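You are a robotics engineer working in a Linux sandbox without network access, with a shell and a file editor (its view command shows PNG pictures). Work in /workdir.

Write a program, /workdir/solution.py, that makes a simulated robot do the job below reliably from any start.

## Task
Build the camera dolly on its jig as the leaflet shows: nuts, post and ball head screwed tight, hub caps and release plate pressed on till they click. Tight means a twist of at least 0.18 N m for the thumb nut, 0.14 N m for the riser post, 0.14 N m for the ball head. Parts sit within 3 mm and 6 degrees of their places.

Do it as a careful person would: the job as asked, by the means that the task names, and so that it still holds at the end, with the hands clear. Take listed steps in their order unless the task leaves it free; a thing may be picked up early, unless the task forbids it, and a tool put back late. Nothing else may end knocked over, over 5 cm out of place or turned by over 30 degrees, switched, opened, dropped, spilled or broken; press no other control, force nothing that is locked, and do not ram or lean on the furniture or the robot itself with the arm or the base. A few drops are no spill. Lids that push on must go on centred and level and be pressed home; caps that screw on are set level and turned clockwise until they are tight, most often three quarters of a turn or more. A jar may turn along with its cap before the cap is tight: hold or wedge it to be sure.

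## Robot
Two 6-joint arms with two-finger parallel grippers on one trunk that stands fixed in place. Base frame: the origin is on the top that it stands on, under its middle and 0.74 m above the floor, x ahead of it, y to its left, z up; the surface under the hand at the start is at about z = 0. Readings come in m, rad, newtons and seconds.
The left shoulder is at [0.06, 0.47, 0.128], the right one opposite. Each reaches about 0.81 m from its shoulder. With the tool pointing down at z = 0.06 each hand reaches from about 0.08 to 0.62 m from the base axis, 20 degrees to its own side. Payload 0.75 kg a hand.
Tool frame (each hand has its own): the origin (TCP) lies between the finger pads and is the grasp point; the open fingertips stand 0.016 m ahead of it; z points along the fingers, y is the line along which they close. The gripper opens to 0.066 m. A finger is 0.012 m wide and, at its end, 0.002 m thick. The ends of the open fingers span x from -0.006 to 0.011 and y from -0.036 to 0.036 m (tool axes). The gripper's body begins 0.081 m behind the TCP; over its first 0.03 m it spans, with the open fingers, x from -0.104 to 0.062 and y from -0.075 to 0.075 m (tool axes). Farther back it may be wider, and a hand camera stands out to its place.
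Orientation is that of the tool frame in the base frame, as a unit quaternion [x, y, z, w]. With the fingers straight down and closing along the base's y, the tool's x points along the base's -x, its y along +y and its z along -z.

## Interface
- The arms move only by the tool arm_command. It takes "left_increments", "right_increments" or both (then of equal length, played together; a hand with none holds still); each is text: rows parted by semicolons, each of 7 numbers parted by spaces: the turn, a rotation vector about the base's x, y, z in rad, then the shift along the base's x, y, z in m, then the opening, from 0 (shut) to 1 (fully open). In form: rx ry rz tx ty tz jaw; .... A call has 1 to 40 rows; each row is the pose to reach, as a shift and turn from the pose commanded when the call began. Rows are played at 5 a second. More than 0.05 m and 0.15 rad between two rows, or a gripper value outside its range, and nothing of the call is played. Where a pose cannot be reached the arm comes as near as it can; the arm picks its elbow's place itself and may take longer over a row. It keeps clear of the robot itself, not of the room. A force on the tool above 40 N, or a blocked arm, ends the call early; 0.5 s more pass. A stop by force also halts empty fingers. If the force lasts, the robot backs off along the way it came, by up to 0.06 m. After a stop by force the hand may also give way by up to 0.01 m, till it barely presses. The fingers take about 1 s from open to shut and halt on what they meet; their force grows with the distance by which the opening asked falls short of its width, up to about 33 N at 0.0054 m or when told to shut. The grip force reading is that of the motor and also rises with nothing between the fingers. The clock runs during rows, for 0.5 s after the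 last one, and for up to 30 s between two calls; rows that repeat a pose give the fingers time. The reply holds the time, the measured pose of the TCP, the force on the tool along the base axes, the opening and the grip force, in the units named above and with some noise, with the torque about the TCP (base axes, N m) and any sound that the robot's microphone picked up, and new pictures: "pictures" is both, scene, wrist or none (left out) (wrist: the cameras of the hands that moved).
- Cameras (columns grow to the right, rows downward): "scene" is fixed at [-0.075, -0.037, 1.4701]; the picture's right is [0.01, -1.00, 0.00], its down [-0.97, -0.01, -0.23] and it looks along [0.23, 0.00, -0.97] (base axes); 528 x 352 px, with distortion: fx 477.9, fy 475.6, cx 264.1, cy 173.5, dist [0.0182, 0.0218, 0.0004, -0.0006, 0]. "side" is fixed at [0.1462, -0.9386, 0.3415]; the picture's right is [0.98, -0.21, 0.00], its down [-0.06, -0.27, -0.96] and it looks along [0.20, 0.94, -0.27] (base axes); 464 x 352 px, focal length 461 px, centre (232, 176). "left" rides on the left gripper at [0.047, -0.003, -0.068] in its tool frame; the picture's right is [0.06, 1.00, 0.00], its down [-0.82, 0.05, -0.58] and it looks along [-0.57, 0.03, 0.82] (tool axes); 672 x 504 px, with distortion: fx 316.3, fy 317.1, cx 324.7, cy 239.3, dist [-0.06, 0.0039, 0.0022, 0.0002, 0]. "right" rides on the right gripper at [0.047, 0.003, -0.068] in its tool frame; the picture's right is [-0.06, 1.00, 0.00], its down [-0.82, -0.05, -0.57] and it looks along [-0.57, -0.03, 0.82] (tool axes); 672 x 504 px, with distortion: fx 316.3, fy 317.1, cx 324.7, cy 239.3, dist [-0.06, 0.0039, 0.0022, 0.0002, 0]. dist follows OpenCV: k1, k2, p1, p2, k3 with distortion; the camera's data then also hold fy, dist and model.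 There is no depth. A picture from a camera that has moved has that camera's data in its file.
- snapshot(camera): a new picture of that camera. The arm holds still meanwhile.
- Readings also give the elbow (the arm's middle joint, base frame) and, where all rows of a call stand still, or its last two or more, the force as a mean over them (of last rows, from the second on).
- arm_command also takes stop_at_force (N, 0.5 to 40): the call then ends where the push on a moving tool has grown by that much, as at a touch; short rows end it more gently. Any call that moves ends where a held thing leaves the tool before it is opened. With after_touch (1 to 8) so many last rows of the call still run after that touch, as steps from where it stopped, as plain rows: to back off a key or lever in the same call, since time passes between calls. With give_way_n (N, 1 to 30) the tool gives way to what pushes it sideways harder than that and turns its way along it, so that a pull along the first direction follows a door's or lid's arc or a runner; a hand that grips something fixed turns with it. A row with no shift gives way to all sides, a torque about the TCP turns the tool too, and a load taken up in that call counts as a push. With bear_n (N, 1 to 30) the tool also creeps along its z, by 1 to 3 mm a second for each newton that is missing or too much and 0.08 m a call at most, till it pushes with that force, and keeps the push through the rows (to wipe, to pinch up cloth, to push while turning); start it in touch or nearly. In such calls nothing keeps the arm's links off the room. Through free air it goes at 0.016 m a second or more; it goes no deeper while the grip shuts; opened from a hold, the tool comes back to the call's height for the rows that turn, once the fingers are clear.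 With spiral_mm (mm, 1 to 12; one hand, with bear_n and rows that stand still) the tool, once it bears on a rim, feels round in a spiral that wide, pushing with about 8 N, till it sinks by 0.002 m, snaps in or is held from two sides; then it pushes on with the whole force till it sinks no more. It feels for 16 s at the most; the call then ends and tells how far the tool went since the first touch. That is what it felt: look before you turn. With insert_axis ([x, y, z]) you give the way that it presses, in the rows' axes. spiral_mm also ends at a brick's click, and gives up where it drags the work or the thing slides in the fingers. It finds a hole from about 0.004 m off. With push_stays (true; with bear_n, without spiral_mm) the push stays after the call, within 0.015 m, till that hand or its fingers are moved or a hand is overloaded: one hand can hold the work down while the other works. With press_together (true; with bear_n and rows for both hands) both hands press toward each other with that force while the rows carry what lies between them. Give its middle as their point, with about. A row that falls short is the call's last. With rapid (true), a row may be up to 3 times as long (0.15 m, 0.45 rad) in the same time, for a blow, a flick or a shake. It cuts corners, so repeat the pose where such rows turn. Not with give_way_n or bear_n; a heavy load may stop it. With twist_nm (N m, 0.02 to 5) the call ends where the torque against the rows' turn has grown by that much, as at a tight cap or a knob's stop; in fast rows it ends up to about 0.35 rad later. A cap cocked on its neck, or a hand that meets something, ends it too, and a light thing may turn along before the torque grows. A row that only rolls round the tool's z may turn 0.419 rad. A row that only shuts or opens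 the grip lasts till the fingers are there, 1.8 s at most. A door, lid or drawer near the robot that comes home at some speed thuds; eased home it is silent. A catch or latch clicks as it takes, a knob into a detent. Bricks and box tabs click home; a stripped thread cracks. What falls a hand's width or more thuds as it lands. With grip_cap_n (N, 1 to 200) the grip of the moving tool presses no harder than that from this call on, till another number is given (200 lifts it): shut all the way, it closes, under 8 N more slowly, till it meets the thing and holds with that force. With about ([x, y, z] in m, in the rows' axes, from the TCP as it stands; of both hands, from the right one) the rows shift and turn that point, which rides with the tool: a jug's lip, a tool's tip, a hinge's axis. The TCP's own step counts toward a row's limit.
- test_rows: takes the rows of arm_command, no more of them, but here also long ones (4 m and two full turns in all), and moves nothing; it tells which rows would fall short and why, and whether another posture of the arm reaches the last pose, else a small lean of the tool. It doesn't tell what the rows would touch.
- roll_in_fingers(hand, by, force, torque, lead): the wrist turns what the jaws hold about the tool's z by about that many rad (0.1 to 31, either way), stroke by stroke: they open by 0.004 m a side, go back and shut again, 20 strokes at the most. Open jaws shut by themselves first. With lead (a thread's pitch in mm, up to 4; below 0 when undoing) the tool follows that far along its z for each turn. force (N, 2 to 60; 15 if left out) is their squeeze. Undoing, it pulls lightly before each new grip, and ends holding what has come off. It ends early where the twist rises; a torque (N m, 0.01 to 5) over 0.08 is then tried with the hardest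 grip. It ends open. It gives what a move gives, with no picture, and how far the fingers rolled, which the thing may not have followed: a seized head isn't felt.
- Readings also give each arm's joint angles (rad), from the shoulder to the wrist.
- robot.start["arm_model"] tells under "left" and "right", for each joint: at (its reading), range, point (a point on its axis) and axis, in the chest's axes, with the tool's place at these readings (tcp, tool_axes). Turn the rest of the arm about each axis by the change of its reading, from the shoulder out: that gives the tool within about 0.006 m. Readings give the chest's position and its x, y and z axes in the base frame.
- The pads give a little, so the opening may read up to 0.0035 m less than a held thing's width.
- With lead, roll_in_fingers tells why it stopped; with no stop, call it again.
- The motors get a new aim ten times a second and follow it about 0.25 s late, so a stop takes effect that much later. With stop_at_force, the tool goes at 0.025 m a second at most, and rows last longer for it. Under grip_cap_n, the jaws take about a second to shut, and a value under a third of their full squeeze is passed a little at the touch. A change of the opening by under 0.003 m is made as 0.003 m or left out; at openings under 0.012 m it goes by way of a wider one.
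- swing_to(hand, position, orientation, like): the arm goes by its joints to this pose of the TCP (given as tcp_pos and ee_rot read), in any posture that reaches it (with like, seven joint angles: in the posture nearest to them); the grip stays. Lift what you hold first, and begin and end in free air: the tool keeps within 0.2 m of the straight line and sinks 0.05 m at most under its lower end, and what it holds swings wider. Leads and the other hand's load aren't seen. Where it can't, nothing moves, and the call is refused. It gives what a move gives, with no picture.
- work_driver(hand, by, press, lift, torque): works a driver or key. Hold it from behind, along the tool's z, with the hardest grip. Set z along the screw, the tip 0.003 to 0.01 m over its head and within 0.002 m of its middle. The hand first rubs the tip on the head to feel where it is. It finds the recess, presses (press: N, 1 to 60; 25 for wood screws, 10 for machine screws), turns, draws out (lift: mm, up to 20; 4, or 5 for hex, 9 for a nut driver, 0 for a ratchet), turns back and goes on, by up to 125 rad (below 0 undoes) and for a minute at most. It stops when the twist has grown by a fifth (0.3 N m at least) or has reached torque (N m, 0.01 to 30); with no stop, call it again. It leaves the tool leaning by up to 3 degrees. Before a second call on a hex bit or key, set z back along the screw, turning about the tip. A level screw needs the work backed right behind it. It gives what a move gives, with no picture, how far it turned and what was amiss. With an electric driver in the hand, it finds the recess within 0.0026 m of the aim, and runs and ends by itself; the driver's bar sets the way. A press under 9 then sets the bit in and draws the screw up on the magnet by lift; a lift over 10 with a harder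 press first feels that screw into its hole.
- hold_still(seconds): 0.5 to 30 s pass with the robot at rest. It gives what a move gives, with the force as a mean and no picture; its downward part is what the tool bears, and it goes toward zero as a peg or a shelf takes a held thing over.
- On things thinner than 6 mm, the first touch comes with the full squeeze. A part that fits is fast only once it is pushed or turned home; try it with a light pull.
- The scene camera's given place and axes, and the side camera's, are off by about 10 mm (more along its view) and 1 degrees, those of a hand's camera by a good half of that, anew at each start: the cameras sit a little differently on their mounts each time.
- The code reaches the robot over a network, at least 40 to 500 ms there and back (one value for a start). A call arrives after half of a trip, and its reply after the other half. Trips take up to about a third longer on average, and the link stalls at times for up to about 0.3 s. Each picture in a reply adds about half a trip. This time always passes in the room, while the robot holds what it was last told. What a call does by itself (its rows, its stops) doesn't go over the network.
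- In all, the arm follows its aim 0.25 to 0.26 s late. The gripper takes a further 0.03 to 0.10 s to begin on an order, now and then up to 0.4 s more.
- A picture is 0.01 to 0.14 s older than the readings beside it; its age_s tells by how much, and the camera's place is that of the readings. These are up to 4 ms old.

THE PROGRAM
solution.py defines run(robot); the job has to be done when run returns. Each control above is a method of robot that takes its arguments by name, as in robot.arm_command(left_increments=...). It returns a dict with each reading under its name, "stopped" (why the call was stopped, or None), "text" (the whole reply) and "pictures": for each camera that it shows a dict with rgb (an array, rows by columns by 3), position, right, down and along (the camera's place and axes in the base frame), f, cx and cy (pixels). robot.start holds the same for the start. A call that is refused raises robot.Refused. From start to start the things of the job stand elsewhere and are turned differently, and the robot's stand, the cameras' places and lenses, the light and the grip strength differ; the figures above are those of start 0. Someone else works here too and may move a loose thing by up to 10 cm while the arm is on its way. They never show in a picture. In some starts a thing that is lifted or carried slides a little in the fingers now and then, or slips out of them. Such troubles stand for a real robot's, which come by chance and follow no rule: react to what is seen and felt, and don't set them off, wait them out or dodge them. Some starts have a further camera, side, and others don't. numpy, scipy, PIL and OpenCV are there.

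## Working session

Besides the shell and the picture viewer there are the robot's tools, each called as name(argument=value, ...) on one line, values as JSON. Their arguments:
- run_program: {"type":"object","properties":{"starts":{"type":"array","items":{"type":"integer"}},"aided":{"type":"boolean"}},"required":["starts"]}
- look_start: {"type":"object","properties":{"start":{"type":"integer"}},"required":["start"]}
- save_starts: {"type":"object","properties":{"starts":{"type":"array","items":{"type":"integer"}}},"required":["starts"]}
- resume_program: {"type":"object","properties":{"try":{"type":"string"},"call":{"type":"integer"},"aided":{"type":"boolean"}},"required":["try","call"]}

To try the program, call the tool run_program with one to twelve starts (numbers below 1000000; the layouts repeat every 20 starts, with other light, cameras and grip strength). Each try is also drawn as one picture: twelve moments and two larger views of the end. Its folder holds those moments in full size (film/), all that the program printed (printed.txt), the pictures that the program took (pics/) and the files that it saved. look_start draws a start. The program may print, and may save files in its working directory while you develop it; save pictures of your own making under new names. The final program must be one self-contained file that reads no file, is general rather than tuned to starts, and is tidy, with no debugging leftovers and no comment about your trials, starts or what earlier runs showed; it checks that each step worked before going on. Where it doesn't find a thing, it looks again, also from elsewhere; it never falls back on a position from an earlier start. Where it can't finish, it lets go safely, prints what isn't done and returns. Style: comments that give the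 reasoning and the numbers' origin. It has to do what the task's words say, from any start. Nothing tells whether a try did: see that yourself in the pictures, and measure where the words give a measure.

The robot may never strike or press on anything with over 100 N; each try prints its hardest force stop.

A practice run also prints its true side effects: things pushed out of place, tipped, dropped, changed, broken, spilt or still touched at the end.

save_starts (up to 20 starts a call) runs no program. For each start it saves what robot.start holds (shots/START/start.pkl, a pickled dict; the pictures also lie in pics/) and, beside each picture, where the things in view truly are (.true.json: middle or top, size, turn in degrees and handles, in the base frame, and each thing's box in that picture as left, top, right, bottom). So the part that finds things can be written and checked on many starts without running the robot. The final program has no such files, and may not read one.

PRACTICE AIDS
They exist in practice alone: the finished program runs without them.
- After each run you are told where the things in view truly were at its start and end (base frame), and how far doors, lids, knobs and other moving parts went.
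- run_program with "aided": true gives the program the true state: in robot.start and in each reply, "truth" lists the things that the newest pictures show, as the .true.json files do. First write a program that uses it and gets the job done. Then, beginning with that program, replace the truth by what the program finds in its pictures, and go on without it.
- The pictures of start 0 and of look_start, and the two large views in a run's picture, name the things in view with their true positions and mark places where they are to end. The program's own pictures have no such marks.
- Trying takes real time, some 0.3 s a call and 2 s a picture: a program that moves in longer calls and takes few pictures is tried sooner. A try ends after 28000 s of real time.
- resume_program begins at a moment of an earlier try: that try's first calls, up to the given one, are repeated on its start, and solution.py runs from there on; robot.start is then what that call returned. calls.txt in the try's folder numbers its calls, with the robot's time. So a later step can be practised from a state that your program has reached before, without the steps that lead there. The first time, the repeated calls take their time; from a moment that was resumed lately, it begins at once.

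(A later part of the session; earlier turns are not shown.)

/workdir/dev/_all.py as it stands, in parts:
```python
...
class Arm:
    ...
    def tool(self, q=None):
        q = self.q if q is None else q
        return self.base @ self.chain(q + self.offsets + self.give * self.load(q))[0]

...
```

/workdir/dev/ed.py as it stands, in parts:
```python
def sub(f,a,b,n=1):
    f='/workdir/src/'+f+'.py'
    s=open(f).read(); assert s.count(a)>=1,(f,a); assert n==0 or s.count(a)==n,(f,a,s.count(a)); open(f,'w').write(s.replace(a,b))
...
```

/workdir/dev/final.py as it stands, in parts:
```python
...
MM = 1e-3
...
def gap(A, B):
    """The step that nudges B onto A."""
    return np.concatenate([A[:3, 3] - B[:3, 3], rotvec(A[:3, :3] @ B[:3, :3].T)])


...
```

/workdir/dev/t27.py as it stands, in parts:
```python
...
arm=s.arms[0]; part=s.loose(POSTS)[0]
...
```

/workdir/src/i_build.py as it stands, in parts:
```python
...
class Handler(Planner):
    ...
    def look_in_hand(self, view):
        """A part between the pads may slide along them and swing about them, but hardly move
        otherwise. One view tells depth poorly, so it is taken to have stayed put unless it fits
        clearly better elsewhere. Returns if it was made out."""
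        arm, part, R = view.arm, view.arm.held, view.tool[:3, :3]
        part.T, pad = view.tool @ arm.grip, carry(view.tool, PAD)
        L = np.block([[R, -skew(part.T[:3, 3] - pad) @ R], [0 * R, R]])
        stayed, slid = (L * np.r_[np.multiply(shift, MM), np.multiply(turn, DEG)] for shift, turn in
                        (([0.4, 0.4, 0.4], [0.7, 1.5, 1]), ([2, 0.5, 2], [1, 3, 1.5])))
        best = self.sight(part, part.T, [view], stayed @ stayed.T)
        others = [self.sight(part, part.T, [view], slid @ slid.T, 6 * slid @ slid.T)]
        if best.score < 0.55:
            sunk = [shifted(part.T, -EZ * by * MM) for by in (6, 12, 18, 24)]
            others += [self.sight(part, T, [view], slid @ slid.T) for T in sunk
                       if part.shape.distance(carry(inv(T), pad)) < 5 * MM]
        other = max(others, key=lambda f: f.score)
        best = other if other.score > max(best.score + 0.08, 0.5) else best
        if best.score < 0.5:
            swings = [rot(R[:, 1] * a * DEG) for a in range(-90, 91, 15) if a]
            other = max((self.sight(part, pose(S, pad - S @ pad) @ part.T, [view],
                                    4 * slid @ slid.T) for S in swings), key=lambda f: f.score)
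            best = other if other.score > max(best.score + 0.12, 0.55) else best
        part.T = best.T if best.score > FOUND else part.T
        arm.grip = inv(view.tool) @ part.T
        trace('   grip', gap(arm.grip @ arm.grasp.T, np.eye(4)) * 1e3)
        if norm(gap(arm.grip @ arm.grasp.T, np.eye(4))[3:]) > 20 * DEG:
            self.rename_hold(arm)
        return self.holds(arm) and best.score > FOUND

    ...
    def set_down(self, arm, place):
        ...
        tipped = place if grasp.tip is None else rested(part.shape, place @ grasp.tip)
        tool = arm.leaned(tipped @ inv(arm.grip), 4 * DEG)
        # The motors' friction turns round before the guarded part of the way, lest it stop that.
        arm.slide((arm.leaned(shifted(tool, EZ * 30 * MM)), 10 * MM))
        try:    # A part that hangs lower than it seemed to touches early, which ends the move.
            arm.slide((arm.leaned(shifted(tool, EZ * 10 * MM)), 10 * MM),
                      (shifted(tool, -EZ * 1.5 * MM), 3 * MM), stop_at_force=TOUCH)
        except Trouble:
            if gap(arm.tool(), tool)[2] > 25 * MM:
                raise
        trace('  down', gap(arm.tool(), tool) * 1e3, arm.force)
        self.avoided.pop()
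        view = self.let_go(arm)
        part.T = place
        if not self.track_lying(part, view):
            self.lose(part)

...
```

```bash
cd /workdir/src; cat e_arm.py
```

```text
# ---------------------------------------------------------------------------------------------
# An arm: kinematics, self-calibration and motion
# ---------------------------------------------------------------------------------------------

class Trouble(Exception):
    """A step didn't work out."""


OPEN = 66 * MM
PAD = np.array([0, 0, 12]) * MM
# The camera's nominal place on the tool, as given for the left hand; the right is its mirror.
CAMERA_AXES = np.array([[0.0595, -0.8167, -0.574], [0.9982, 0.0487, 0.0345], [0, -0.575, 0.818]])
CAMERA_AT = np.array([47, -3, -68.4]) * MM
# Each motor stops short of its aim by its friction, and sags under its load (rad per N m).
# Measured on moves through free air; the shoulder's friction grows with its load.
FRICTION = np.array([2.8, 7, 8.5, 2, 4.5, 6]) * 1e-3
FRICTION_PER_LOAD = np.array([0, 1.7, 0, 0, 0, 0]) * 1e-3
SAG = np.array([0, 3.7, 2.2, 18, 18, 0]) * 1e-3
COMPLIANCE = np.array([6.3, 4.1, 3.1, 18, 18, 77]) * 1e-3     # how far a motor lags for each N m
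# What calibration finds, with its spread beforehand: six joint offsets, six joints' give under
# load, the camera's shift and turn on the tool, and the base's shift and turn on the mat.
CALIBRATION_SPREAD = np.r_[[0.012] * 3, [0.04] * 3, 1e-4, 1e-3, 2e-3, 6e-3, 6e-3, 3e-3,
                           [5 * MM] * 3, [0.4 * DEG] * 3, 0.06, 0.06, 1 * MM, 2e-3, 2e-3, 0.05]
MODEL_ERROR = np.r_[[0.35 * MM] * 3, [0.08 * DEG] * 3]      # what the calibrated model leaves


class Arm:
    """Joint angles q are those that the motors read; tool(q) is where the tool truly is."""

    def __init__(self, robot, name):
        self.robot, self.name = robot, name
        self.side = 1 if name == 'left' else -1
        model, joints = robot.start['arm_model'][name], [0, 1, 3, 4, 5, 6]
        points = np.array(model['point'])
        self.shoulder = points[1] + robot.start['chest position']
        self.upper, self.fore = norm(points[3] - points[1]), norm(points[5] - points[3])
        self.hand = norm(model['tcp'] - points[5])
        reach = points[3] - points[1]
        self.crook = np.arctan2(norm(reach[:2]), reach[2]) - model['at'][1]
        self.sense = np.array([-self.side, 1, 1, -self.side, 1, -self.side])
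        self.limits = np.array(model['range'])[joints]
        mirror = np.diag([1, self.side, 1])
        u, _, vt = np.linalg.svd(mirror @ CAMERA_AXES @ np.diag([self.side, 1, 1]))
        self.nominal_camera = pose(u @ vt, mirror @ CAMERA_AT)
        self.gain = colour_gain(robot.start['pictures'][name]['rgb'])
        # Until the mat has been seen, take it to lie under the hands' starting height.
        self.first_guess = np.zeros(24)
        self.first_guess[18] = -robot.start[name + '_tcp_pos'][0]
        self.set_calibration(self.first_guess.copy())
        self.cov = np.diag(CALIBRATION_SPREAD ** 2)
        self.sightings = []
        self.jaw, self.clicked = OPEN, False
        self.held = self.grasp = self.grip = None   # a part, how it was taken, its pose in the tool
        self.take(robot.start)
        self.aim, self.increments = self.q.copy(), 0    # and the calls since it was set outright

    # -- kinematics ---------------------------------------------------------------------------

    def chain(self, q):
        """The tool's pose in the base frame, and each joint's point and axis."""
        a = q * self.sense
        R0 = rot(EZ * a[0])
        elbow = self.shoulder + R0 @ rot(EY * (a[1] + self.crook))[:, 2] * self.upper
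        R2 = R0 @ rot(EY * (a[1] + a[2]))
        wrist = elbow + R2[:, 2] * self.fore
        R3 = R2 @ rot(EZ * a[3])
        R5 = R3 @ rot(EY * a[4]) @ rot(EZ * a[5])
        points = np.array([self.shoulder, self.shoulder, elbow, wrist, wrist, wrist])
        hinges = np.array([EZ, R0[:, 1], R0[:, 1], R2[:, 2], R3[:, 1], R5[:, 2]])
        return pose(R5, wrist + R5[:, 2] * self.hand), points, hinges * self.sense[:, None]

    def unchain(self, T):
        """The joint angles (elbow up, wrist bent down) of a pose in the base frame, or None."""
        W = T[:3, 3] - T[:3, 2] * self.hand - self.shoulder
        c = (W @ W - self.upper ** 2 - self.fore ** 2) / (2 * self.upper * self.fore)
        if abs(c) > 1:
            return None
        bend = np.arccos(c)
        lean = (np.arctan2(norm(W[:2]), W[2])
                - np.arctan2(self.fore * np.sin(bend), self.upper + self.fore * c))
        swing = np.arctan2(W[1], W[0])
        M = (rot(EZ * swing) @ rot(EY * (lean + bend))).T @ T[:3, :3]
        return self.sense * [swing, lean - self.crook, bend + self.crook,
                             np.arctan2(M[1, 2], M[0, 2]), np.arccos(np.clip(M[2, 2], -1, 1)),
                             np.arctan2(M[2, 1], -M[2, 0])]

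    def load(self, q):
        """The joints' torques from the arm's own weight, taken as three lumps of 7 to 8 N."""
        T, points, hinges = self.chain(q)
        lumps = np.array([points[1:3].mean(0), points[2:4].mean(0), carry(T, [-0.01, 0, -0.11])])
        weights = np.array([7.8, 6.9, 7.8]) * (np.arange(6)[:, None] < [2, 4, 6])
        lever = weights @ lumps - weights.sum(1)[:, None] * points
        return hinges[:, 1] * lever[:, 0] - hinges[:, 0] * lever[:, 1]

    def set_calibration(self, x):
        self.calibration = x
        self.offsets, self.give = x[:6], x[6:12]
        self.camera = nudged(self.nominal_camera, x[12:18])
        self.base = self.foot = nudged(np.eye(4), x[18:])

    def tool(self, q=None):
        q = self.q if q is None else q
        return self.base @ self.chain(q + self.offsets + self.give * self.load(q))[0]

    def solve(self, T, margin=0.04):
        """The readings at which the tool truly has that pose, or None if out of range."""
        q = self.unchain(inv(self.base) @ T)
        if q is None:
            return None
        q = q - self.offsets
        q = q - self.give * self.load(q)
        ok = np.all((q > self.limits[:, 0] + margin) & (q < self.limits[:, 1] - margin))
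        # A straight elbow or wrist would leave the motors' way in doubt.
        return q if ok and q[2] > self.crook + 0.1 and q[4] > 0.25 else None

    def roll(self, q):
        """The wrist's angle about the tool's z: clockwise, seen from behind the fingers."""
        return q[5] * self.sense[5]

    def overreach(self, T):
        """The level shift that the wrist would need for the elbow to keep a bend of 0.5 rad.
        Straighter than that, half a millimetre in the aim moves the hand by several in height."""
        W = T[:3, 3] - T[:3, 2] * self.hand - carry(self.base, self.shoulder)
        span = np.sqrt(max(((self.upper + self.fore) * np.cos(0.25)) ** 2 - W[2] ** 2, 0))
        return unit(W * [1, 1, 0]) * min(span - norm(W[:2]), 0)

    def drawn_in(self, T):
        return shifted(T, self.overreach(T))

    def leaned(self, T, most=12 * DEG, pivot=PAD):
        """T leaned about a point of the tool as far as the arm's reach calls for, or may be."""
        pivot = carry(T, pivot)
        lever = T[:3, 3] - T[:3, 2] * self.hand - pivot
        turn = np.cross(lever, self.overreach(T)) / (lever @ lever)
        R = rot(unit(turn) * min(norm(turn), most))
        return pose(R, pivot - R @ pivot) @ T

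    def body(self, q, width):
        """The shapes and poses of fingers, hand and forearm."""
        T, points, _ = self.chain(q + self.offsets + self.give * self.load(q))
        forearm = pose(turn_onto(EZ, points[3] - points[2]), points[2])
        return [*fingers(self.base @ T, width), (HAND, self.base @ T),
                (FOREARM, self.base @ forearm)]

    # -- calibration --------------------------------------------------------------------------

    def camera_model(self, q):
        """The camera's pose at these readings and its slope by the calibration values."""
        load = self.load(q)
        T, points, hinges = self.chain(q + self.offsets + self.give * load)
        T, points, hinges = self.foot @ T, carry(self.foot, points), hinges @ self.foot[:3, :3].T
        C = T @ self.camera
        J = np.zeros((6, 24))
        J[:, :6] = np.r_[np.cross(hinges, C[:3, 3] - points).T, hinges.T]
        J[:, 6:12] = J[:, :6] * load
        J[:3, 12:15] = J[3:, 15:18] = T[:3, :3]
        J[:, 18:] = np.eye(6)
        J[:3, 21:] = -skew(C[:3, 3] - self.foot[:3, 3])
        return C, J

    def calibrate(self):
        for _ in range(3 if len(self.sightings) < 8 else 1):
            H = np.diag(CALIBRATION_SPREAD ** -2)
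            b = H @ (self.first_guess - self.calibration)
            for q, seen, weight in self.sightings:
                C, J = self.camera_model(q)
                H, b = H + J.T @ weight @ J, b + J.T @ weight @ gap(seen, C)
            self.cov = np.linalg.inv(H)
            self.set_calibration(self.calibration + self.cov @ b)

    def locate(self, view, free):
        """Finds where in the mat's frame a view was taken. One taken with the arm free of
        contact also adds to the calibration. If the view shows that the mat has been pushed
        along the bench, this returns how the bench has moved in the mat's frame."""
        expected, J = self.camera_model(view.q)
        cov = J @ self.cov @ J.T + np.diag((MODEL_ERROR * (1.5 if free else 6)) ** 2)
        lines, slid = view.grid_points(), None
        info = view.place(lines, expected, cov)
        if info is None and free and len(self.sightings) > 5:
            slip = np.eye(6)[:, [0, 1, 5]]
            slip[:3, 2] = np.cross(EZ, expected[:3, 3])
            slip = slip * [4 * MM, 5 * MM, 1 * DEG]
            if view.place(lines, expected, cov + slip @ slip.T) is not None:
                R = rot(EZ * gap(view.T, expected)[5])
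                slid = pose(R, (view.T[:3, 3] - R @ expected[:3, 3]) * [1, 1, 0])
        elif info is not None and free:
            if np.linalg.eigvalsh(info * np.outer(MODEL_ERROR, MODEL_ERROR))[0] > 0.1:
                weight = np.linalg.inv(np.linalg.inv(info) + np.diag(MODEL_ERROR ** 2))
                self.sightings.append((view.q, view.T, weight))
                self.calibrate()
        trace('   view', self.name, lines and len(lines[0]), view.on_grid, gap(view.T, expected) * 1e3, 'SLID' * (slid is not None))
        view.tool = view.T @ inv(self.camera)
        # What the calibration leaves unexplained holds for the moves near this view too.
        self.base = shifted(self.base, gap(view.tool, self.tool(view.q))[:3])
        return slid

    def move_base(self, by):
        self.sightings = [(q, by @ seen, weight) for q, seen, weight in self.sightings]
        for x in (self.first_guess, self.calibration):
            x[18:] = gap(by @ nudged(np.eye(4), x[18:]), np.eye(4))
        self.set_calibration(self.calibration)

    # -- readings and motion ------------------------------------------------------------------

    def take(self, reply):
        """Notes a reply's readings. The angles come in steps of 1.5 mrad and the TCP to 0.1 mm,
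        so the TCP sharpens them."""
        get = lambda what: reply[f'{self.name}_{what}']
        q = np.delete(get('joint angles'), 2)
        T, points, hinges = self.chain(q)
        J = np.cross(hinges, T[:3, 3] - points).T
        self.q = q + J.T @ np.linalg.solve(J @ J.T + 0.015 * np.eye(3), get('tcp_pos') - T[:3, 3])
        self.width, self.force = get('gripper_width'), np.array(get('contact_force'))
        self.reply, self.fresh = reply, (reply.get('pictures') or {}).get(self.name)
        self.twist = -T[:3, 2] @ get('moment')      # what the wrist spends on turning clockwise
        self.clicked |= any(line.startswith('heard') and ('snap' in line or 'click' in line)
                            for line in reply.get('text', '').splitlines())
        if self.held:
            self.held.T = self.tool() @ self.grip

    def call(self, control, **arguments):
        try:
            self.take(getattr(self.robot, control)(**arguments))
        except self.robot.Refused as refusal:
            raise Trouble(f'the {self.name} arm refused a move: {refusal}') from None

    def view(self):
        """The picture that came with the last reply, or else a new one."""
        if self.fresh is None:
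            self.play([self.aim], picture=True)
        view, self.fresh = View(self.fresh, self.gain), None
        view.arm, view.q, view.width = self, self.q, self.width
        return view

    def aim_for(self, q, heading):
        """The motors' aim that brings them to q while they turn the ways given (-1 to 1)."""
        load = self.load(q)
        friction = FRICTION + FRICTION_PER_LOAD * np.abs(load)
        return q - SAG * load + heading * friction

    def aim_to_push(self, force):
        """The motors' aim at which the pads, if held up where they are, push with that force.
        The arm is far stiffer some ways than others, so this isn't simply ahead of them."""
        T, points, hinges = self.chain(self.q)
        torques = np.cross(hinges, carry(T, PAD) - points) @ (force @ self.base[:3, :3])
        return self.aim_for(self.q, 0) + COMPLIANCE * torques

    def rows(self, aims):
        """The argument of arm_command that leads the motors through these aims."""
        steps = [gap(self.chain(aim)[0], self.chain(self.aim)[0]) for aim in aims]
        return {self.name + '_increments': ';'.join(
            ' '.join('%.6f' % v for v in (*step[3:], *step[:3], self.jaw / OPEN))
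            for step in steps)}

    def arrive(self, aim):
        """Notes the end of a call that led to that aim. Returns why it stopped short, if so."""
        self.aim, self.increments = aim, self.increments + 1
        note(self)
        stop = self.reply['stopped'] or ('out of reach' in self.reply['text'] and 'no reach')
        if stop:
            trace('   stop', stop)
            self.resync()
        return stop

    def play(self, aims, picture=False, **options):
        """Sends the motors through these aims, a row each. Returns why they stopped, if so."""
        for first in range(0, len(aims), 40):
            batch = aims[first:first + 40]
            self.call('arm_command', **self.rows(batch), **options,
                      pictures='wrist' if picture and first + 40 >= len(aims) else 'none')
            stop = self.arrive(batch[-1])
            if stop:
                return stop
        return None

    def expect(self, stop):
        if stop:
            raise Trouble(f'the {self.name} arm was stopped: {stop}')

    def swing(self, aim):
        """Sets the motors' aim outright, which rows (being increments) cannot."""
        T = self.chain(aim)[0]
        self.call('swing_to', hand=self.name, position=T[:3, 3].tolist(),
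                  orientation=Rotation.from_matrix(T[:3, :3]).as_quat().tolist(),
                  like=np.insert(aim, 2, 0).tolist())
        self.aim, self.increments = aim, 0

    def resync(self):
        self.swing(self.aim_for(self.q, 0))

    def true_up(self):
        """Each call's increments are carried out about half a millimetre off, and that adds up.
        So fine moves start from an aim that was set outright not long before."""
        if self.increments > 2:
            with contextlib.suppress(Trouble):
                self.swing(self.aim)

    def aims_along(self, path):
        """Aims for a path of readings, with each motor led by its friction. A motor makes up
        about half of its lag in a row, so it turns back later than the path does."""
        aims, heading, at = [], np.zeros(6), self.q
        for q in path:
            step = (q - at) / 2
            heading, at = np.clip(heading + step / 0.4e-3, -1, 1), at + step
            aims.append(self.aim_for(q, heading))
        return aims

    def follow(self, path, picture=False, **options):
        """A picture is older than its readings, so the arm first comes to rest for it."""
        aims, rows, last = self.aims_along(path), [], self.aim
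        for aim in aims:
            step = gap(self.chain(aim)[0], self.chain(last)[0])
            n = int(max(norm(step[:3]) / 0.046, norm(step[3:]) / 0.14)) + 1
            rows += [last + (aim - last) * k / n for k in range(1, n + 1)]
            last = aim
        return self.play(rows + [last] * 2 * picture, picture, **options)

    def slide(self, *legs, **options):
        """Goes straight from pose to pose. A leg is a pose and the most that a row may shift."""
        self.true_up()
        path, start = [], self.tool()
        for end, step in legs:
            way = gap(end, start)
            n = int(max(norm(way[:3]) / step, norm(way[3:]) / (6 * step))) + 1
            path += [self.solve(nudged(start, way * k / n)) for k in range(1, n + 1)]
            start = end
        if any(q is None for q in path) or np.abs(np.diff([self.q, *path], axis=0)).max() > 0.6:
            raise Trouble('a straight move is out of reach')
        self.expect(self.follow(path, **options))

    def set_jaw(self, width, **options):
        """Works the fingers. The aim is put where the arm is, lest it creep on meanwhile."""
        self.jaw = min(width, OPEN)
        self.expect(self.play([self.aim_for(self.q, 0)] * 4, **options))

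    def roll_to(self, angle, rate, **options):
        """Rolls the wrist by at most rate a row. The rows do nothing else: only then may they be
        quick, and only then does a stop on torque watch the roll."""
        by = angle - self.roll(self.aim)
        n = int(abs(by) / rate - 1e-6) + 1
        return self.play([self.aim + np.eye(6)[5] * self.sense[5] * by * k / n
                          for k in range(1, n + 1)], **options)

    def joint_path(self, start, end):
        n = int(np.max(np.abs(end - start) / [0.07, 0.07, 0.09, 0.13, 0.13, 0.13])) + 1
        return [start + (end - start) * k / n for k in range(1, n + 1)]

    def settle(self, T, across, along):
        """Corrects the pads' place if it is off by more than given across the fingers or along
        them. This spares the elbow, which sticks."""
        share = np.array([1, 1, 0.3, 1, 1, 0])
        for _ in range(4):
            miss = carry(T, PAD) - carry(self.tool(), PAD)
            trace('   settle', -miss * 1e3)
            if norm(miss @ T[:3, :2]) < across and abs(miss @ T[:3, 2]) < along:
                return
            self.true_up()
            miss = carry(T, PAD) - carry(self.tool(), PAD)
            tool, points, hinges = self.chain(self.q)
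            J = np.cross(hinges, carry(tool, PAD) - points).T * share
            step = share * (J.T @ np.linalg.solve(J @ J.T + 1e-3 * np.eye(3), miss))
            self.expect(self.follow([self.q + step] * 2))
```

```bash
cd /workdir/dev; cat > /tmp/fix1.py <<'E'
from ed import *
sub('i_build.py',"""            if gap(arm.tool(), tool)[2] > 25 * MM:
                raise""","""            if made_out and gap(arm.tool(), tool)[2] > 25 * MM:
                raise""")
sub('i_build.py',"for by in (6, 12, 18, 24)]","for by in range(6, 31, 6)]")
E
cat ed.py; PYTHONPATH=. python3 /tmp/fix1.py; python3 t27.py 2>&1 | tail -22; python3 mk.py; time python3 d1.py 3 | tail -3
```

```text
def sub(f,a,b,n=1):
    f='/workdir/src/'+f+'.py'
    s=open(f).read(); assert s.count(a)>=1,(f,a); assert n==0 or s.count(a)==n,(f,a,s.count(a)); open(f,'w').write(s.replace(a,b))
def cut(f,start,end,b):
    """replaces from start up to (not including) end"""
    f='/workdir/src/'+f+'.py'
    s=open(f).read(); assert s.count(start)==1,(f,start,s.count(start)); i=s.index(start); j=s.index(end,i+1) if end else len(s)
    open(f,'w').write(s[:i]+b+s[j:])
  track riser post 0.38 0.38 [ 0.10 -0.08  0.06  5.54 -6.14 -0.07] tilt 0.6
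  track riser post 0.38 0.49 [   5.21   -1.69  -11.90  -59.79 -204.44   47.50] tilt 12.4
  track riser post 0.38 0.38 [  3.20  -2.05   0.86 -49.55 -95.76   1.49] tilt 6.4
  track riser post 0.32 0.32 [ 0.10  0.18 -0.78 13.33 -3.45  2.59] tilt 0.8
  track riser post 0.40 0.40 [  0.57   0.12   0.16   5.45 -19.42  -2.22] tilt 1.4
  track riser post 0.41 0.41 [-0.70  0.74 -1.11 46.92 54.67 -2.61] tilt 3.9
  track riser post 0.24 0.24 [  4.17  -1.89  -4.25 -21.48 -52.11  -1.91] tilt 93.4
  track riser post 0.28 0.28 [  3.51  -0.46  -0.79 -17.19 -76.34   6.95] tilt 79.5
  track riser post 0.37 0.37 [  4.32  -1.06  -4.18  -4.66 -45.18  20.77] tilt 62.6
  track riser post 0.36 0.36 [ -0.08  -0.38  -0.23 -14.40   3.54 -16.70] tilt 45.5
  track riser post 0.47 0.47 [ 1.03 -0.11 -1.67 -1.48 -9.00  1.71] tilt 30.7
  track riser post 0.48 0.48 [-0.55  0.35  1.31 -2.16 -9.11 12.46] tilt 15.8
  track riser post 0.33 0.33 [  2.48  -1.30  -0.21 -24.38 -56.66  -8.40] tilt 11.3
  track riser post 0.28 0.28 [  3.57  -0.17  -2.02  16.31 -43.46 -10.86] tilt 28.1
  track riser post 0.20 0.20 [  3.10  -1.08  -4.00 -15.96 -58.03 -21.81] tilt 41.4
  track riser post 0.21 0.21 [  1.65  -0.61  -1.91 -24.73 -45.78  13.02] tilt 56.8
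  track riser post 0.15 0.15 [ 1.06 -0.16 -0.64  6.82 -1.65 16.77] tilt 74.9
  track riser post 0.15 0.15 [ 0.65 -0.02 -1.12 14.86 15.82 23.44] tilt 91.0
   grip [-0.00 -0.00  0.00 -0.00 -0.00  0.00]
[([0.424, 0.258, 0.054], 1)] [0.42 0.26 0.08]
found 28 [[-112, -182, 101], [-93, -162, 210], [-43, -118, 211], [0, -67, 209], [-91, 5, 209], [-126, 52, 141]]
found 25 [[168, -415, 102], [141, -303, 144], [75, -183, 143], [1, -74, 149], [-41, 92, 148]]
undefined set() unused {'run'} unread attrs set()
2293 lines
912.6999999999979 512 18.255522525Traceback (most recent call last):
  File "/tmp/fix1.py", line 2, in <module>
    sub('i_build.py',"""            if gap(arm.tool(), tool)[2] > 25 * MM:
    ~~~^^^^^^^^^^^^^^^^^^^^^^^^^^^^^^^^^^^^^^^^^^^^^^^^^^^^^^^^^^^^^^^^^^^
                    raise""","""            if made_out and gap(arm.tool(), tool)[2] > 25 * MM:
                    ^^^^^^^^^^^^^^^^^^^^^^^^^^^^^^^^^^^^^^^^^^^^^^^^^^^^^^^^^^^^^^^^^^^^^^^^^^^
                    raise""")
                    ^^^^^^^^^
  File "/workdir/dev/ed.py", line 3, in sub
    s=open(f).read(); assert s.count(a)>=1,(f,a); assert n==0 or s.count(a)==n,(f,a,s.count(a)); open(f,'w').write(s.replace(a,b))
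      ~~~~^^^
FileNotFoundError: [Errno 2] No such file or directory: '/workdir/src/i_build.py.py'

real	0m18.489s
user	0m18.147s
sys	0m0.191s
```

```bash
cd /workdir/src; cat a_head.py b_view.py
```

```text
"""Builds the camera dolly."""
import collections
import contextlib
import itertools

import cv2
import numpy as np
from scipy.spatial import ConvexHull
from scipy.spatial.transform import Rotation

cv2.setNumThreads(1)
MM = 1e-3
DEG = np.pi / 180
EX, EY, EZ = np.eye(3)


# ---------------------------------------------------------------------------------------------
# Poses (4 x 4 matrices)
# ---------------------------------------------------------------------------------------------

def rot(v):
    """The rotation matrix of a rotation vector."""
    return cv2.Rodrigues(np.array(v, float))[0]


def rotvec(R):
    return Rotation.from_matrix(R).as_rotvec()


def pose(R=np.eye(3), p=(0, 0, 0)):
    T = np.eye(4)
    T[:3, :3], T[:3, 3] = R, p
    return T


def inv(T):
    return pose(T[:3, :3].T, -T[:3, :3].T @ T[:3, 3])


def carry(T, points):
    return np.asarray(points, float) @ T[:3, :3].T + T[:3, 3]


def shifted(T, by):
    return pose(T[:3, :3], T[:3, 3] + by)


def nudged(T, step):
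    """T shifted by step[:3] and turned about its own origin by step[3:], in the outer axes."""
    return pose(rot(step[3:]) @ T[:3, :3], T[:3, 3] + step[:3])


def gap(A, B):
    """The step that nudges B onto A."""
    return np.concatenate([A[:3, 3] - B[:3, 3], rotvec(A[:3, :3] @ B[:3, :3].T)])


def norm(v):
    return float(np.sqrt(np.dot(v, v)))


def unit(v):
    return np.asarray(v, float) / (norm(v) + 1e-12)


def angle(a, b):
    return float(np.arccos(np.clip(unit(a) @ unit(b), -1, 1)))


def skew(v):
    return np.array([[0, -v[2], v[1]], [v[2], 0, -v[0]], [-v[1], v[0], 0]])


def axes(z, y):
    """The rotation with that z axis whose y axis comes nearest to y."""
    z = unit(z)
    y = unit(y - z * (z @ y))
    return np.array([skew(y) @ z, y, z]).T


def turn_onto(a, b):
    """The least rotation that takes direction a to direction b."""
    return rot(unit(skew(a) @ b) * angle(a, b))


DOWN = axes(-EZ, EY)


# ---------------------------------------------------------------------------------------------
# Pictures, and the cutting mat as a ruler
# ---------------------------------------------------------------------------------------------
# All work is done in the mat's frame: origin on the bench under the mat's middle, x away from
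# the robot, y to its left.

MAT_Z = 11 * MM
MAT_HALF = np.array([143, 399]) * MM
# The printed lines, measured with the hand cameras. Those across the mat's length lie up to
# 0.4 mm off an even pitch, in a pattern that repeats after five lines.
PITCH = np.array([19.73, 19.91]) * MM
LINES = [(np.arange(14) - 6.5) * PITCH[0],
         np.arange(-19, 20) * PITCH[1] + np.resize([.15, -.36, 0, .31, -.16], 39) * MM]
BOLDNESS = np.array([6, 1.3, 7.4, 2.9, 8.2])
MAT_RGB = np.array([100, 122, 90.])     # every camera's colours are scaled to show the mat so


def greenish(rgb):
    r, g, b = np.moveaxis(rgb.astype(np.float32) + 2, -1, 0)
    return (g > 1.08 * r) & (g > 1.15 * b) & (g > 30)


def colour_gain(rgb):
    """Gains that undo a camera's cast, from a picture whose greenest seventh is mat."""
    px = cv2.GaussianBlur(rgb, (0, 0), 2).reshape(-1, 3).astype(float) + 1
    px = px[px[:, 1] > 60]
    green = np.minimum(px[:, 1] / np.sqrt(px[:, 0] * px[:, 2]), 1.15 * px[:, 1] / px[:, 0])
    return MAT_RGB / np.median(px[green > np.percentile(green, 85)], 0)


class View:
    """A picture with its lens and, in T, the camera's pose (x right, y down, z along)."""

    def __init__(self, picture, gain):
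        self.rgb = np.clip(picture['rgb'] * gain, 0, 255).astype(np.uint8)
        self.smooth = cv2.GaussianBlur(self.rgb, (0, 0), 0.7)
        self.f = picture['f']
        self.K = np.array([[self.f, 0, picture['cx']],
                           [0, picture.get('fy', self.f), picture['cy']], [0, 0, 1]])
        self.dist = np.array(picture.get('dist', np.zeros(5)), float)
        self.T = np.eye(4)

    def project(self, points):
        """Pixels of points; those behind the lens or far beside it land outside the picture."""
        P = (points - self.T[:3, 3]) @ self.T[:3, :3]
        depth = np.maximum(P[..., 2], np.maximum(np.hypot(P[..., 0], P[..., 1]) / 2, 1e-6))
        x, y = P[..., 0] / depth, P[..., 1] / depth
        r2 = x * x + y * y
        k1, k2, p1, p2, k3 = self.dist
        g = 1 + r2 * (k1 + r2 * (k2 + r2 * k3))
        xy = np.stack([x * g + 2 * p1 * x * y + p2 * (r2 + 2 * x * x),
                       y * g + p1 * (r2 + 2 * y * y) + 2 * p2 * x * y], -1)
        return xy * self.K.diagonal()[:2] + self.K[:2, 2]

    def rays(self, pixels):
        """Directions of pixels in the camera's axes."""
        xy = cv2.undistortPointsIter(np.asarray(pixels, float).reshape(-1, 1, 2), self.K,
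                                     self.dist, None, None, (3, 15, 1e-7)).reshape(-1, 2)
        return np.c_[xy, np.ones(len(xy))]

    def on_level(self, pixels, z):
        """Where the pixels' rays meet the level z (rays that don't sink end far away)."""
        d = self.rays(pixels) @ self.T[:3, :3].T
        return self.T[:3, 3] + d * ((z - self.T[2, 3]) / np.minimum(d[:, 2], -1e-3))[:, None]

    def grid_points(self):
        """Rays of points on thin bright lines over green, the normals of the planes that these
        lines span with the lens, and the lines' boldness."""
        ground = cv2.morphologyEx(self.smooth, cv2.MORPH_OPEN, np.ones((7, 7), np.uint8))
        ok = cv2.erode(greenish(ground).astype(np.uint8), np.ones((7, 7), np.uint8),
                       borderValue=0) > 0
        g = np.log(cv2.GaussianBlur(self.rgb.astype(np.float32).mean(2), (0, 0), 1.2) + 8)
        gx, gy = cv2.Sobel(g, -1, 1, 0) / 8, cv2.Sobel(g, -1, 0, 1) / 8
        xx, yy, xy = (cv2.Sobel(g, -1, i, j) / 4 for i, j in ((2, 0), (0, 2), (1, 1)))
        a, b, c = (cv2.GaussianBlur(m, (0, 0), 2) for m in
                   (xx * xx - yy * yy, 2 * xy * (xx + yy), xx * xx + yy * yy + 2 * xy * xy))
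        bend = (xx + yy) / 2 - np.hypot((xx - yy) / 2, xy)
        # A line curves the brightness one way only; crossings and grain do so both ways.
        at = np.nonzero(ok & (bend < -0.008) & (np.hypot(a, b) > 0.75 * c))
        across = np.arctan2(b[at], a[at]) / 2
        n = np.c_[np.cos(across), np.sin(across)]
        to_crest = -n * ((gx[at] * n[:, 0] + gy[at] * n[:, 1]) / bend[at])[:, None]
        keep = np.flatnonzero(np.abs(to_crest).max(1, initial=0) <= 0.6)
        if len(keep) < 80:
            return None
        keep = keep[::1 + len(keep) // 3000]
        pixels = np.c_[at[1], at[0]][keep] + to_crest[keep]
        rays = self.rays(pixels)
        planes = np.cross(rays, self.rays(pixels + n[keep, ::-1] * [-1, 1]))
        return rays, planes / np.linalg.norm(planes, axis=1)[:, None], -bend[at][keep]

    def place(self, lines, expected, cov):
        """Takes the pose that the grid's lines tell, or else the one expected (with covariance
        cov). Returns what the lines tell of it (an information matrix), or None."""
        self.T, info = expected, None
        unsure = np.any(np.sqrt(cov.diagonal()) > np.repeat([3 * MM, 0.7 * DEG], 3))
        if lines is not None and (not unsure or len(lines[0]) > 500 and self.lock_on_grid(
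                *lines[:2]) and self.pick_cell(*lines, expected, cov)):
            info = self.fit_grid(*lines[:2], cov)
        miss = gap(self.T, expected)
        self.on_grid = info is not None and miss @ np.linalg.solve(cov, miss) < 60
        self.T = self.T if self.on_grid else expected
        return info if self.on_grid else None

    def lock_on_grid(self, rays, planes):
        """Brings a pose that is some degrees off onto the grid, up to whole cells: first on a
        small patch, where a wrong tilt does little harm, then on more and more of it."""
        for width in (0.15, 0.08, 0.04):
            N = planes @ self.T[:3, :3].T
            axis = (np.abs(N[:, 0]) <= np.abs(N[:, 1])).astype(int)    # what each line measures
            r, J = np.where(axis == 0, N[:, 1], N[:, 0]), np.where(axis == 0, N[:, 0], -N[:, 1])
            w = 1 / (1 + (r / width) ** 2) ** 2
            self.T = nudged(self.T, [0, 0, 0, 0, 0, -(w * J) @ r / ((w * J) @ J)])
        D = rays @ self.T[:3, :3].T
        u = D[:, :2] / np.maximum(-D[:, 2:], 0.1)
        heights = self.T[2, 3] - MAT_Z + np.arange(-30, 30, 1.5) * MM
        apart = np.linalg.norm(u - u[::len(u) // 60, None], axis=2) * heights.mean()
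        apart = apart[(apart < 0.05).sum(1).argmax()]
        # At the right height, the lines' distances from the lens all have the same phase.
        waves = np.exp(2j * np.pi * np.outer(heights, (u / PITCH)[np.arange(len(u)), axis])
                       - (apart / 0.04) ** 2)
        sums = np.stack([waves[:, axis == k].sum(1) for k in (0, 1)], 1)
        best = np.abs(sums).sum(1).argmax()
        xy = (np.array([0.5, 0]) - np.angle(sums[best]) / 2 / np.pi) * PITCH
        xy += np.round((self.T[:2, 3] - xy) / PITCH) * PITCH
        self.T = pose(self.T[:3, :3], [*xy, heights[best] + MAT_Z])
        for radius in (0.04, 0.06, 0.09, 0.14, 0.22, 1):
            near = apart < radius
            fitted = self.fit_grid(rays[near], planes[near], np.diag([4e-4] * 3 + [2e-3] * 3), 9)
        return fitted is not None

    def pick_cell(self, rays, planes, boldness, expected, cov):
        """Shifts the pose by the whole cells that best agree with the expected pose, with the
        mat's outline and with its pattern of bold and faint lines. Returns if that was clear."""
        cells = np.arange(-9, 10)
        small = cv2.medianBlur(self.rgb, 7)[::4, ::4]
        rows, cols = np.indices(small.shape[:2])
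        P = self.on_level(4 * np.c_[cols.ravel(), rows.ravel()], MAT_Z)
        red, green = (small[..., k].ravel().astype(float) for k in (0, 1))
        vote = greenish(small).ravel() - 0.7 * ((red > 1.5 * green) & (red > 25) & (red < 170))
        inside = [np.abs(P[:, k] + cells[:, None] * PITCH[k]) < MAT_HALF[k] for k in (0, 1)]
        score = (inside[0] * vote) @ inside[1].T / 10
        N, D = planes @ self.T[:3, :3].T, rays @ self.T[:3, :3].T
        across = (np.abs(N[:, 0]) <= np.abs(N[:, 1])) & (D[:, 2] < -0.3)
        y = self.T[1, 3] + (D[across, 1] * (MAT_Z - self.T[2, 3]) / D[across, 2])
        line = np.round(y / PITCH[1]).astype(int) + 19
        if len(np.unique(line)) > 5:
            score += [20 * np.corrcoef(boldness[across], BOLDNESS[(line + k) % 5])[0, 1]
                      for k in cells]
        shifts = np.stack(np.meshgrid(cells, cells, indexing='ij'), -1) * PITCH
        miss = gap(self.T, expected) + np.pad(shifts, ((0, 0), (0, 0), (0, 4)))
        score -= (miss @ np.linalg.inv(cov) * miss).sum(-1) / 2
        self.T = shifted(self.T, [*shifts.reshape(-1, 2)[score.argmax()], 0])
        return score.max() - np.sort(score.ravel())[-2] > 8

    def fit_grid(self, rays, planes, prior_cov, spare=0):
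        """Refines the pose on the lines. Returns what they alone tell of it (an information
        matrix), or None with the pose as it was if they don't agree with it. While the cell is
        in doubt, spare lines are allowed for beyond the printed ones."""
        start, prior, i = self.T, np.linalg.inv(prior_cov), np.arange(len(rays))
        N = planes @ start[:3, :3].T
        axis = (np.abs(N[:, 0]) <= np.abs(N[:, 1])).astype(int)
        T = start
        for width in (8, 5, 3, 2, 1.2, 0.7, 0.5, 0.5):      # pixels
            D = rays @ T[:3, :3].T
            D[:, 2] = np.minimum(D[:, 2], -0.05)
            depth = (MAT_Z - T[2, 3]) / D[:, 2]
            P = T[:3, 3] + D * depth[:, None]
            off = []
            for k, lines in enumerate(LINES):
                n = np.clip(np.round((P[:, k] - lines[0]) / PITCH[k]), -spare,
                            len(lines) - 1 + spare).astype(int)
                off.append(P[:, k] - (lines[0] + n * PITCH[k] if spare else lines[n]))
            g = np.eye(3)[axis] - np.outer(D[i, axis] / D[:, 2], EZ)
            scale = self.f / (depth * np.linalg.norm((g @ T[:3, :3])[:, :2], axis=1))
            r = np.where(axis == 0, *off) * scale
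            J = np.c_[g, np.cross(P - T[:3, 3], g)] * scale[:, None]
            w = 1 / (1 + (r / width) ** 2) ** 2 / max(width, 1) ** 2
            info = J.T @ (J * w[:, None])
            T = nudged(T, np.linalg.solve(info + prior, prior @ gap(start, T) - J.T @ (w * r)))
        if (np.abs(r) < (1.3 if spare else 0.7)).mean() < 0.6:
            return None
        self.T = T
        return info
```

```bash
cd /workdir/dev; sed -i "s/'i_build.py'/'i_build'/" /tmp/fix1.py; PYTHONPATH=. python3 /tmp/fix1.py; python3 t27.py 2>&1 | grep -v "track riser" | tail -22; python3 t27.py 2>&1 | grep "track riser" | head -8; python3 mk.py; time python3 d1.py 3 | tail -3
```

```text
   grip [-0.00 -0.00  0.00 -0.00 -0.00  0.00]
[([0.424, 0.258, 0.054], 1)] [0.42 0.26 0.08]
found 28 [[-112, -182, 101], [-93, -162, 210], [-43, -118, 211], [0, -67, 209], [-91, 5, 209], [-126, 52, 141]]
found 25 [[168, -415, 102], [141, -303, 144], [75, -183, 143], [1, -74, 149], [-41, 92, 148]]
  track riser post 0.38 0.38 [ 0.10 -0.08  0.06  5.54 -6.14 -0.07] tilt 0.6
  track riser post 0.38 0.49 [   5.21   -1.69  -11.90  -59.79 -204.44   47.50] tilt 12.4
  track riser post 0.38 0.38 [  3.20  -2.05   0.86 -49.55 -95.76   1.49] tilt 6.4
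  track riser post 0.32 0.32 [ 0.10  0.18 -0.78 13.33 -3.45  2.59] tilt 0.8
  track riser post 0.40 0.40 [  0.57   0.12   0.16   5.45 -19.42  -2.22] tilt 1.4
  track riser post 0.41 0.41 [-0.70  0.74 -1.11 46.92 54.67 -2.61] tilt 3.9
  track riser post 0.24 0.24 [  4.17  -1.89  -4.25 -21.48 -52.11  -1.91] tilt 93.4
  track riser post 0.28 0.28 [  3.51  -0.46  -0.79 -17.19 -76.34   6.95] tilt 79.5
undefined set() unused {'run'} unread attrs set()
2293 lines
912.6999999999979 512 17.471092195
real	0m17.519s
user	0m17.320s
sys	0m0.244s
```

```bash
cd /workdir/dev; cp -r ../src ../src_022; python3 mk.py /workdir/solution.py; cd ..; python3 -c "import solution; print(solution.run)"; grep -n "open(\|import\|trace\|note(" solution.py; df -h /workdir | tail -1
```

```text
undefined set() unused {'run'} unread attrs set()
2293 lines
<function run at 0x7f3ae5e8cea0>
2:import collections
3:import contextlib
4:import itertools
6:import cv2
7:import numpy as np
8:from scipy.spatial import ConvexHull
9:from scipy.spatial.transform import Rotation
/dev/vda        252G  9.6G   72G  12% /
```

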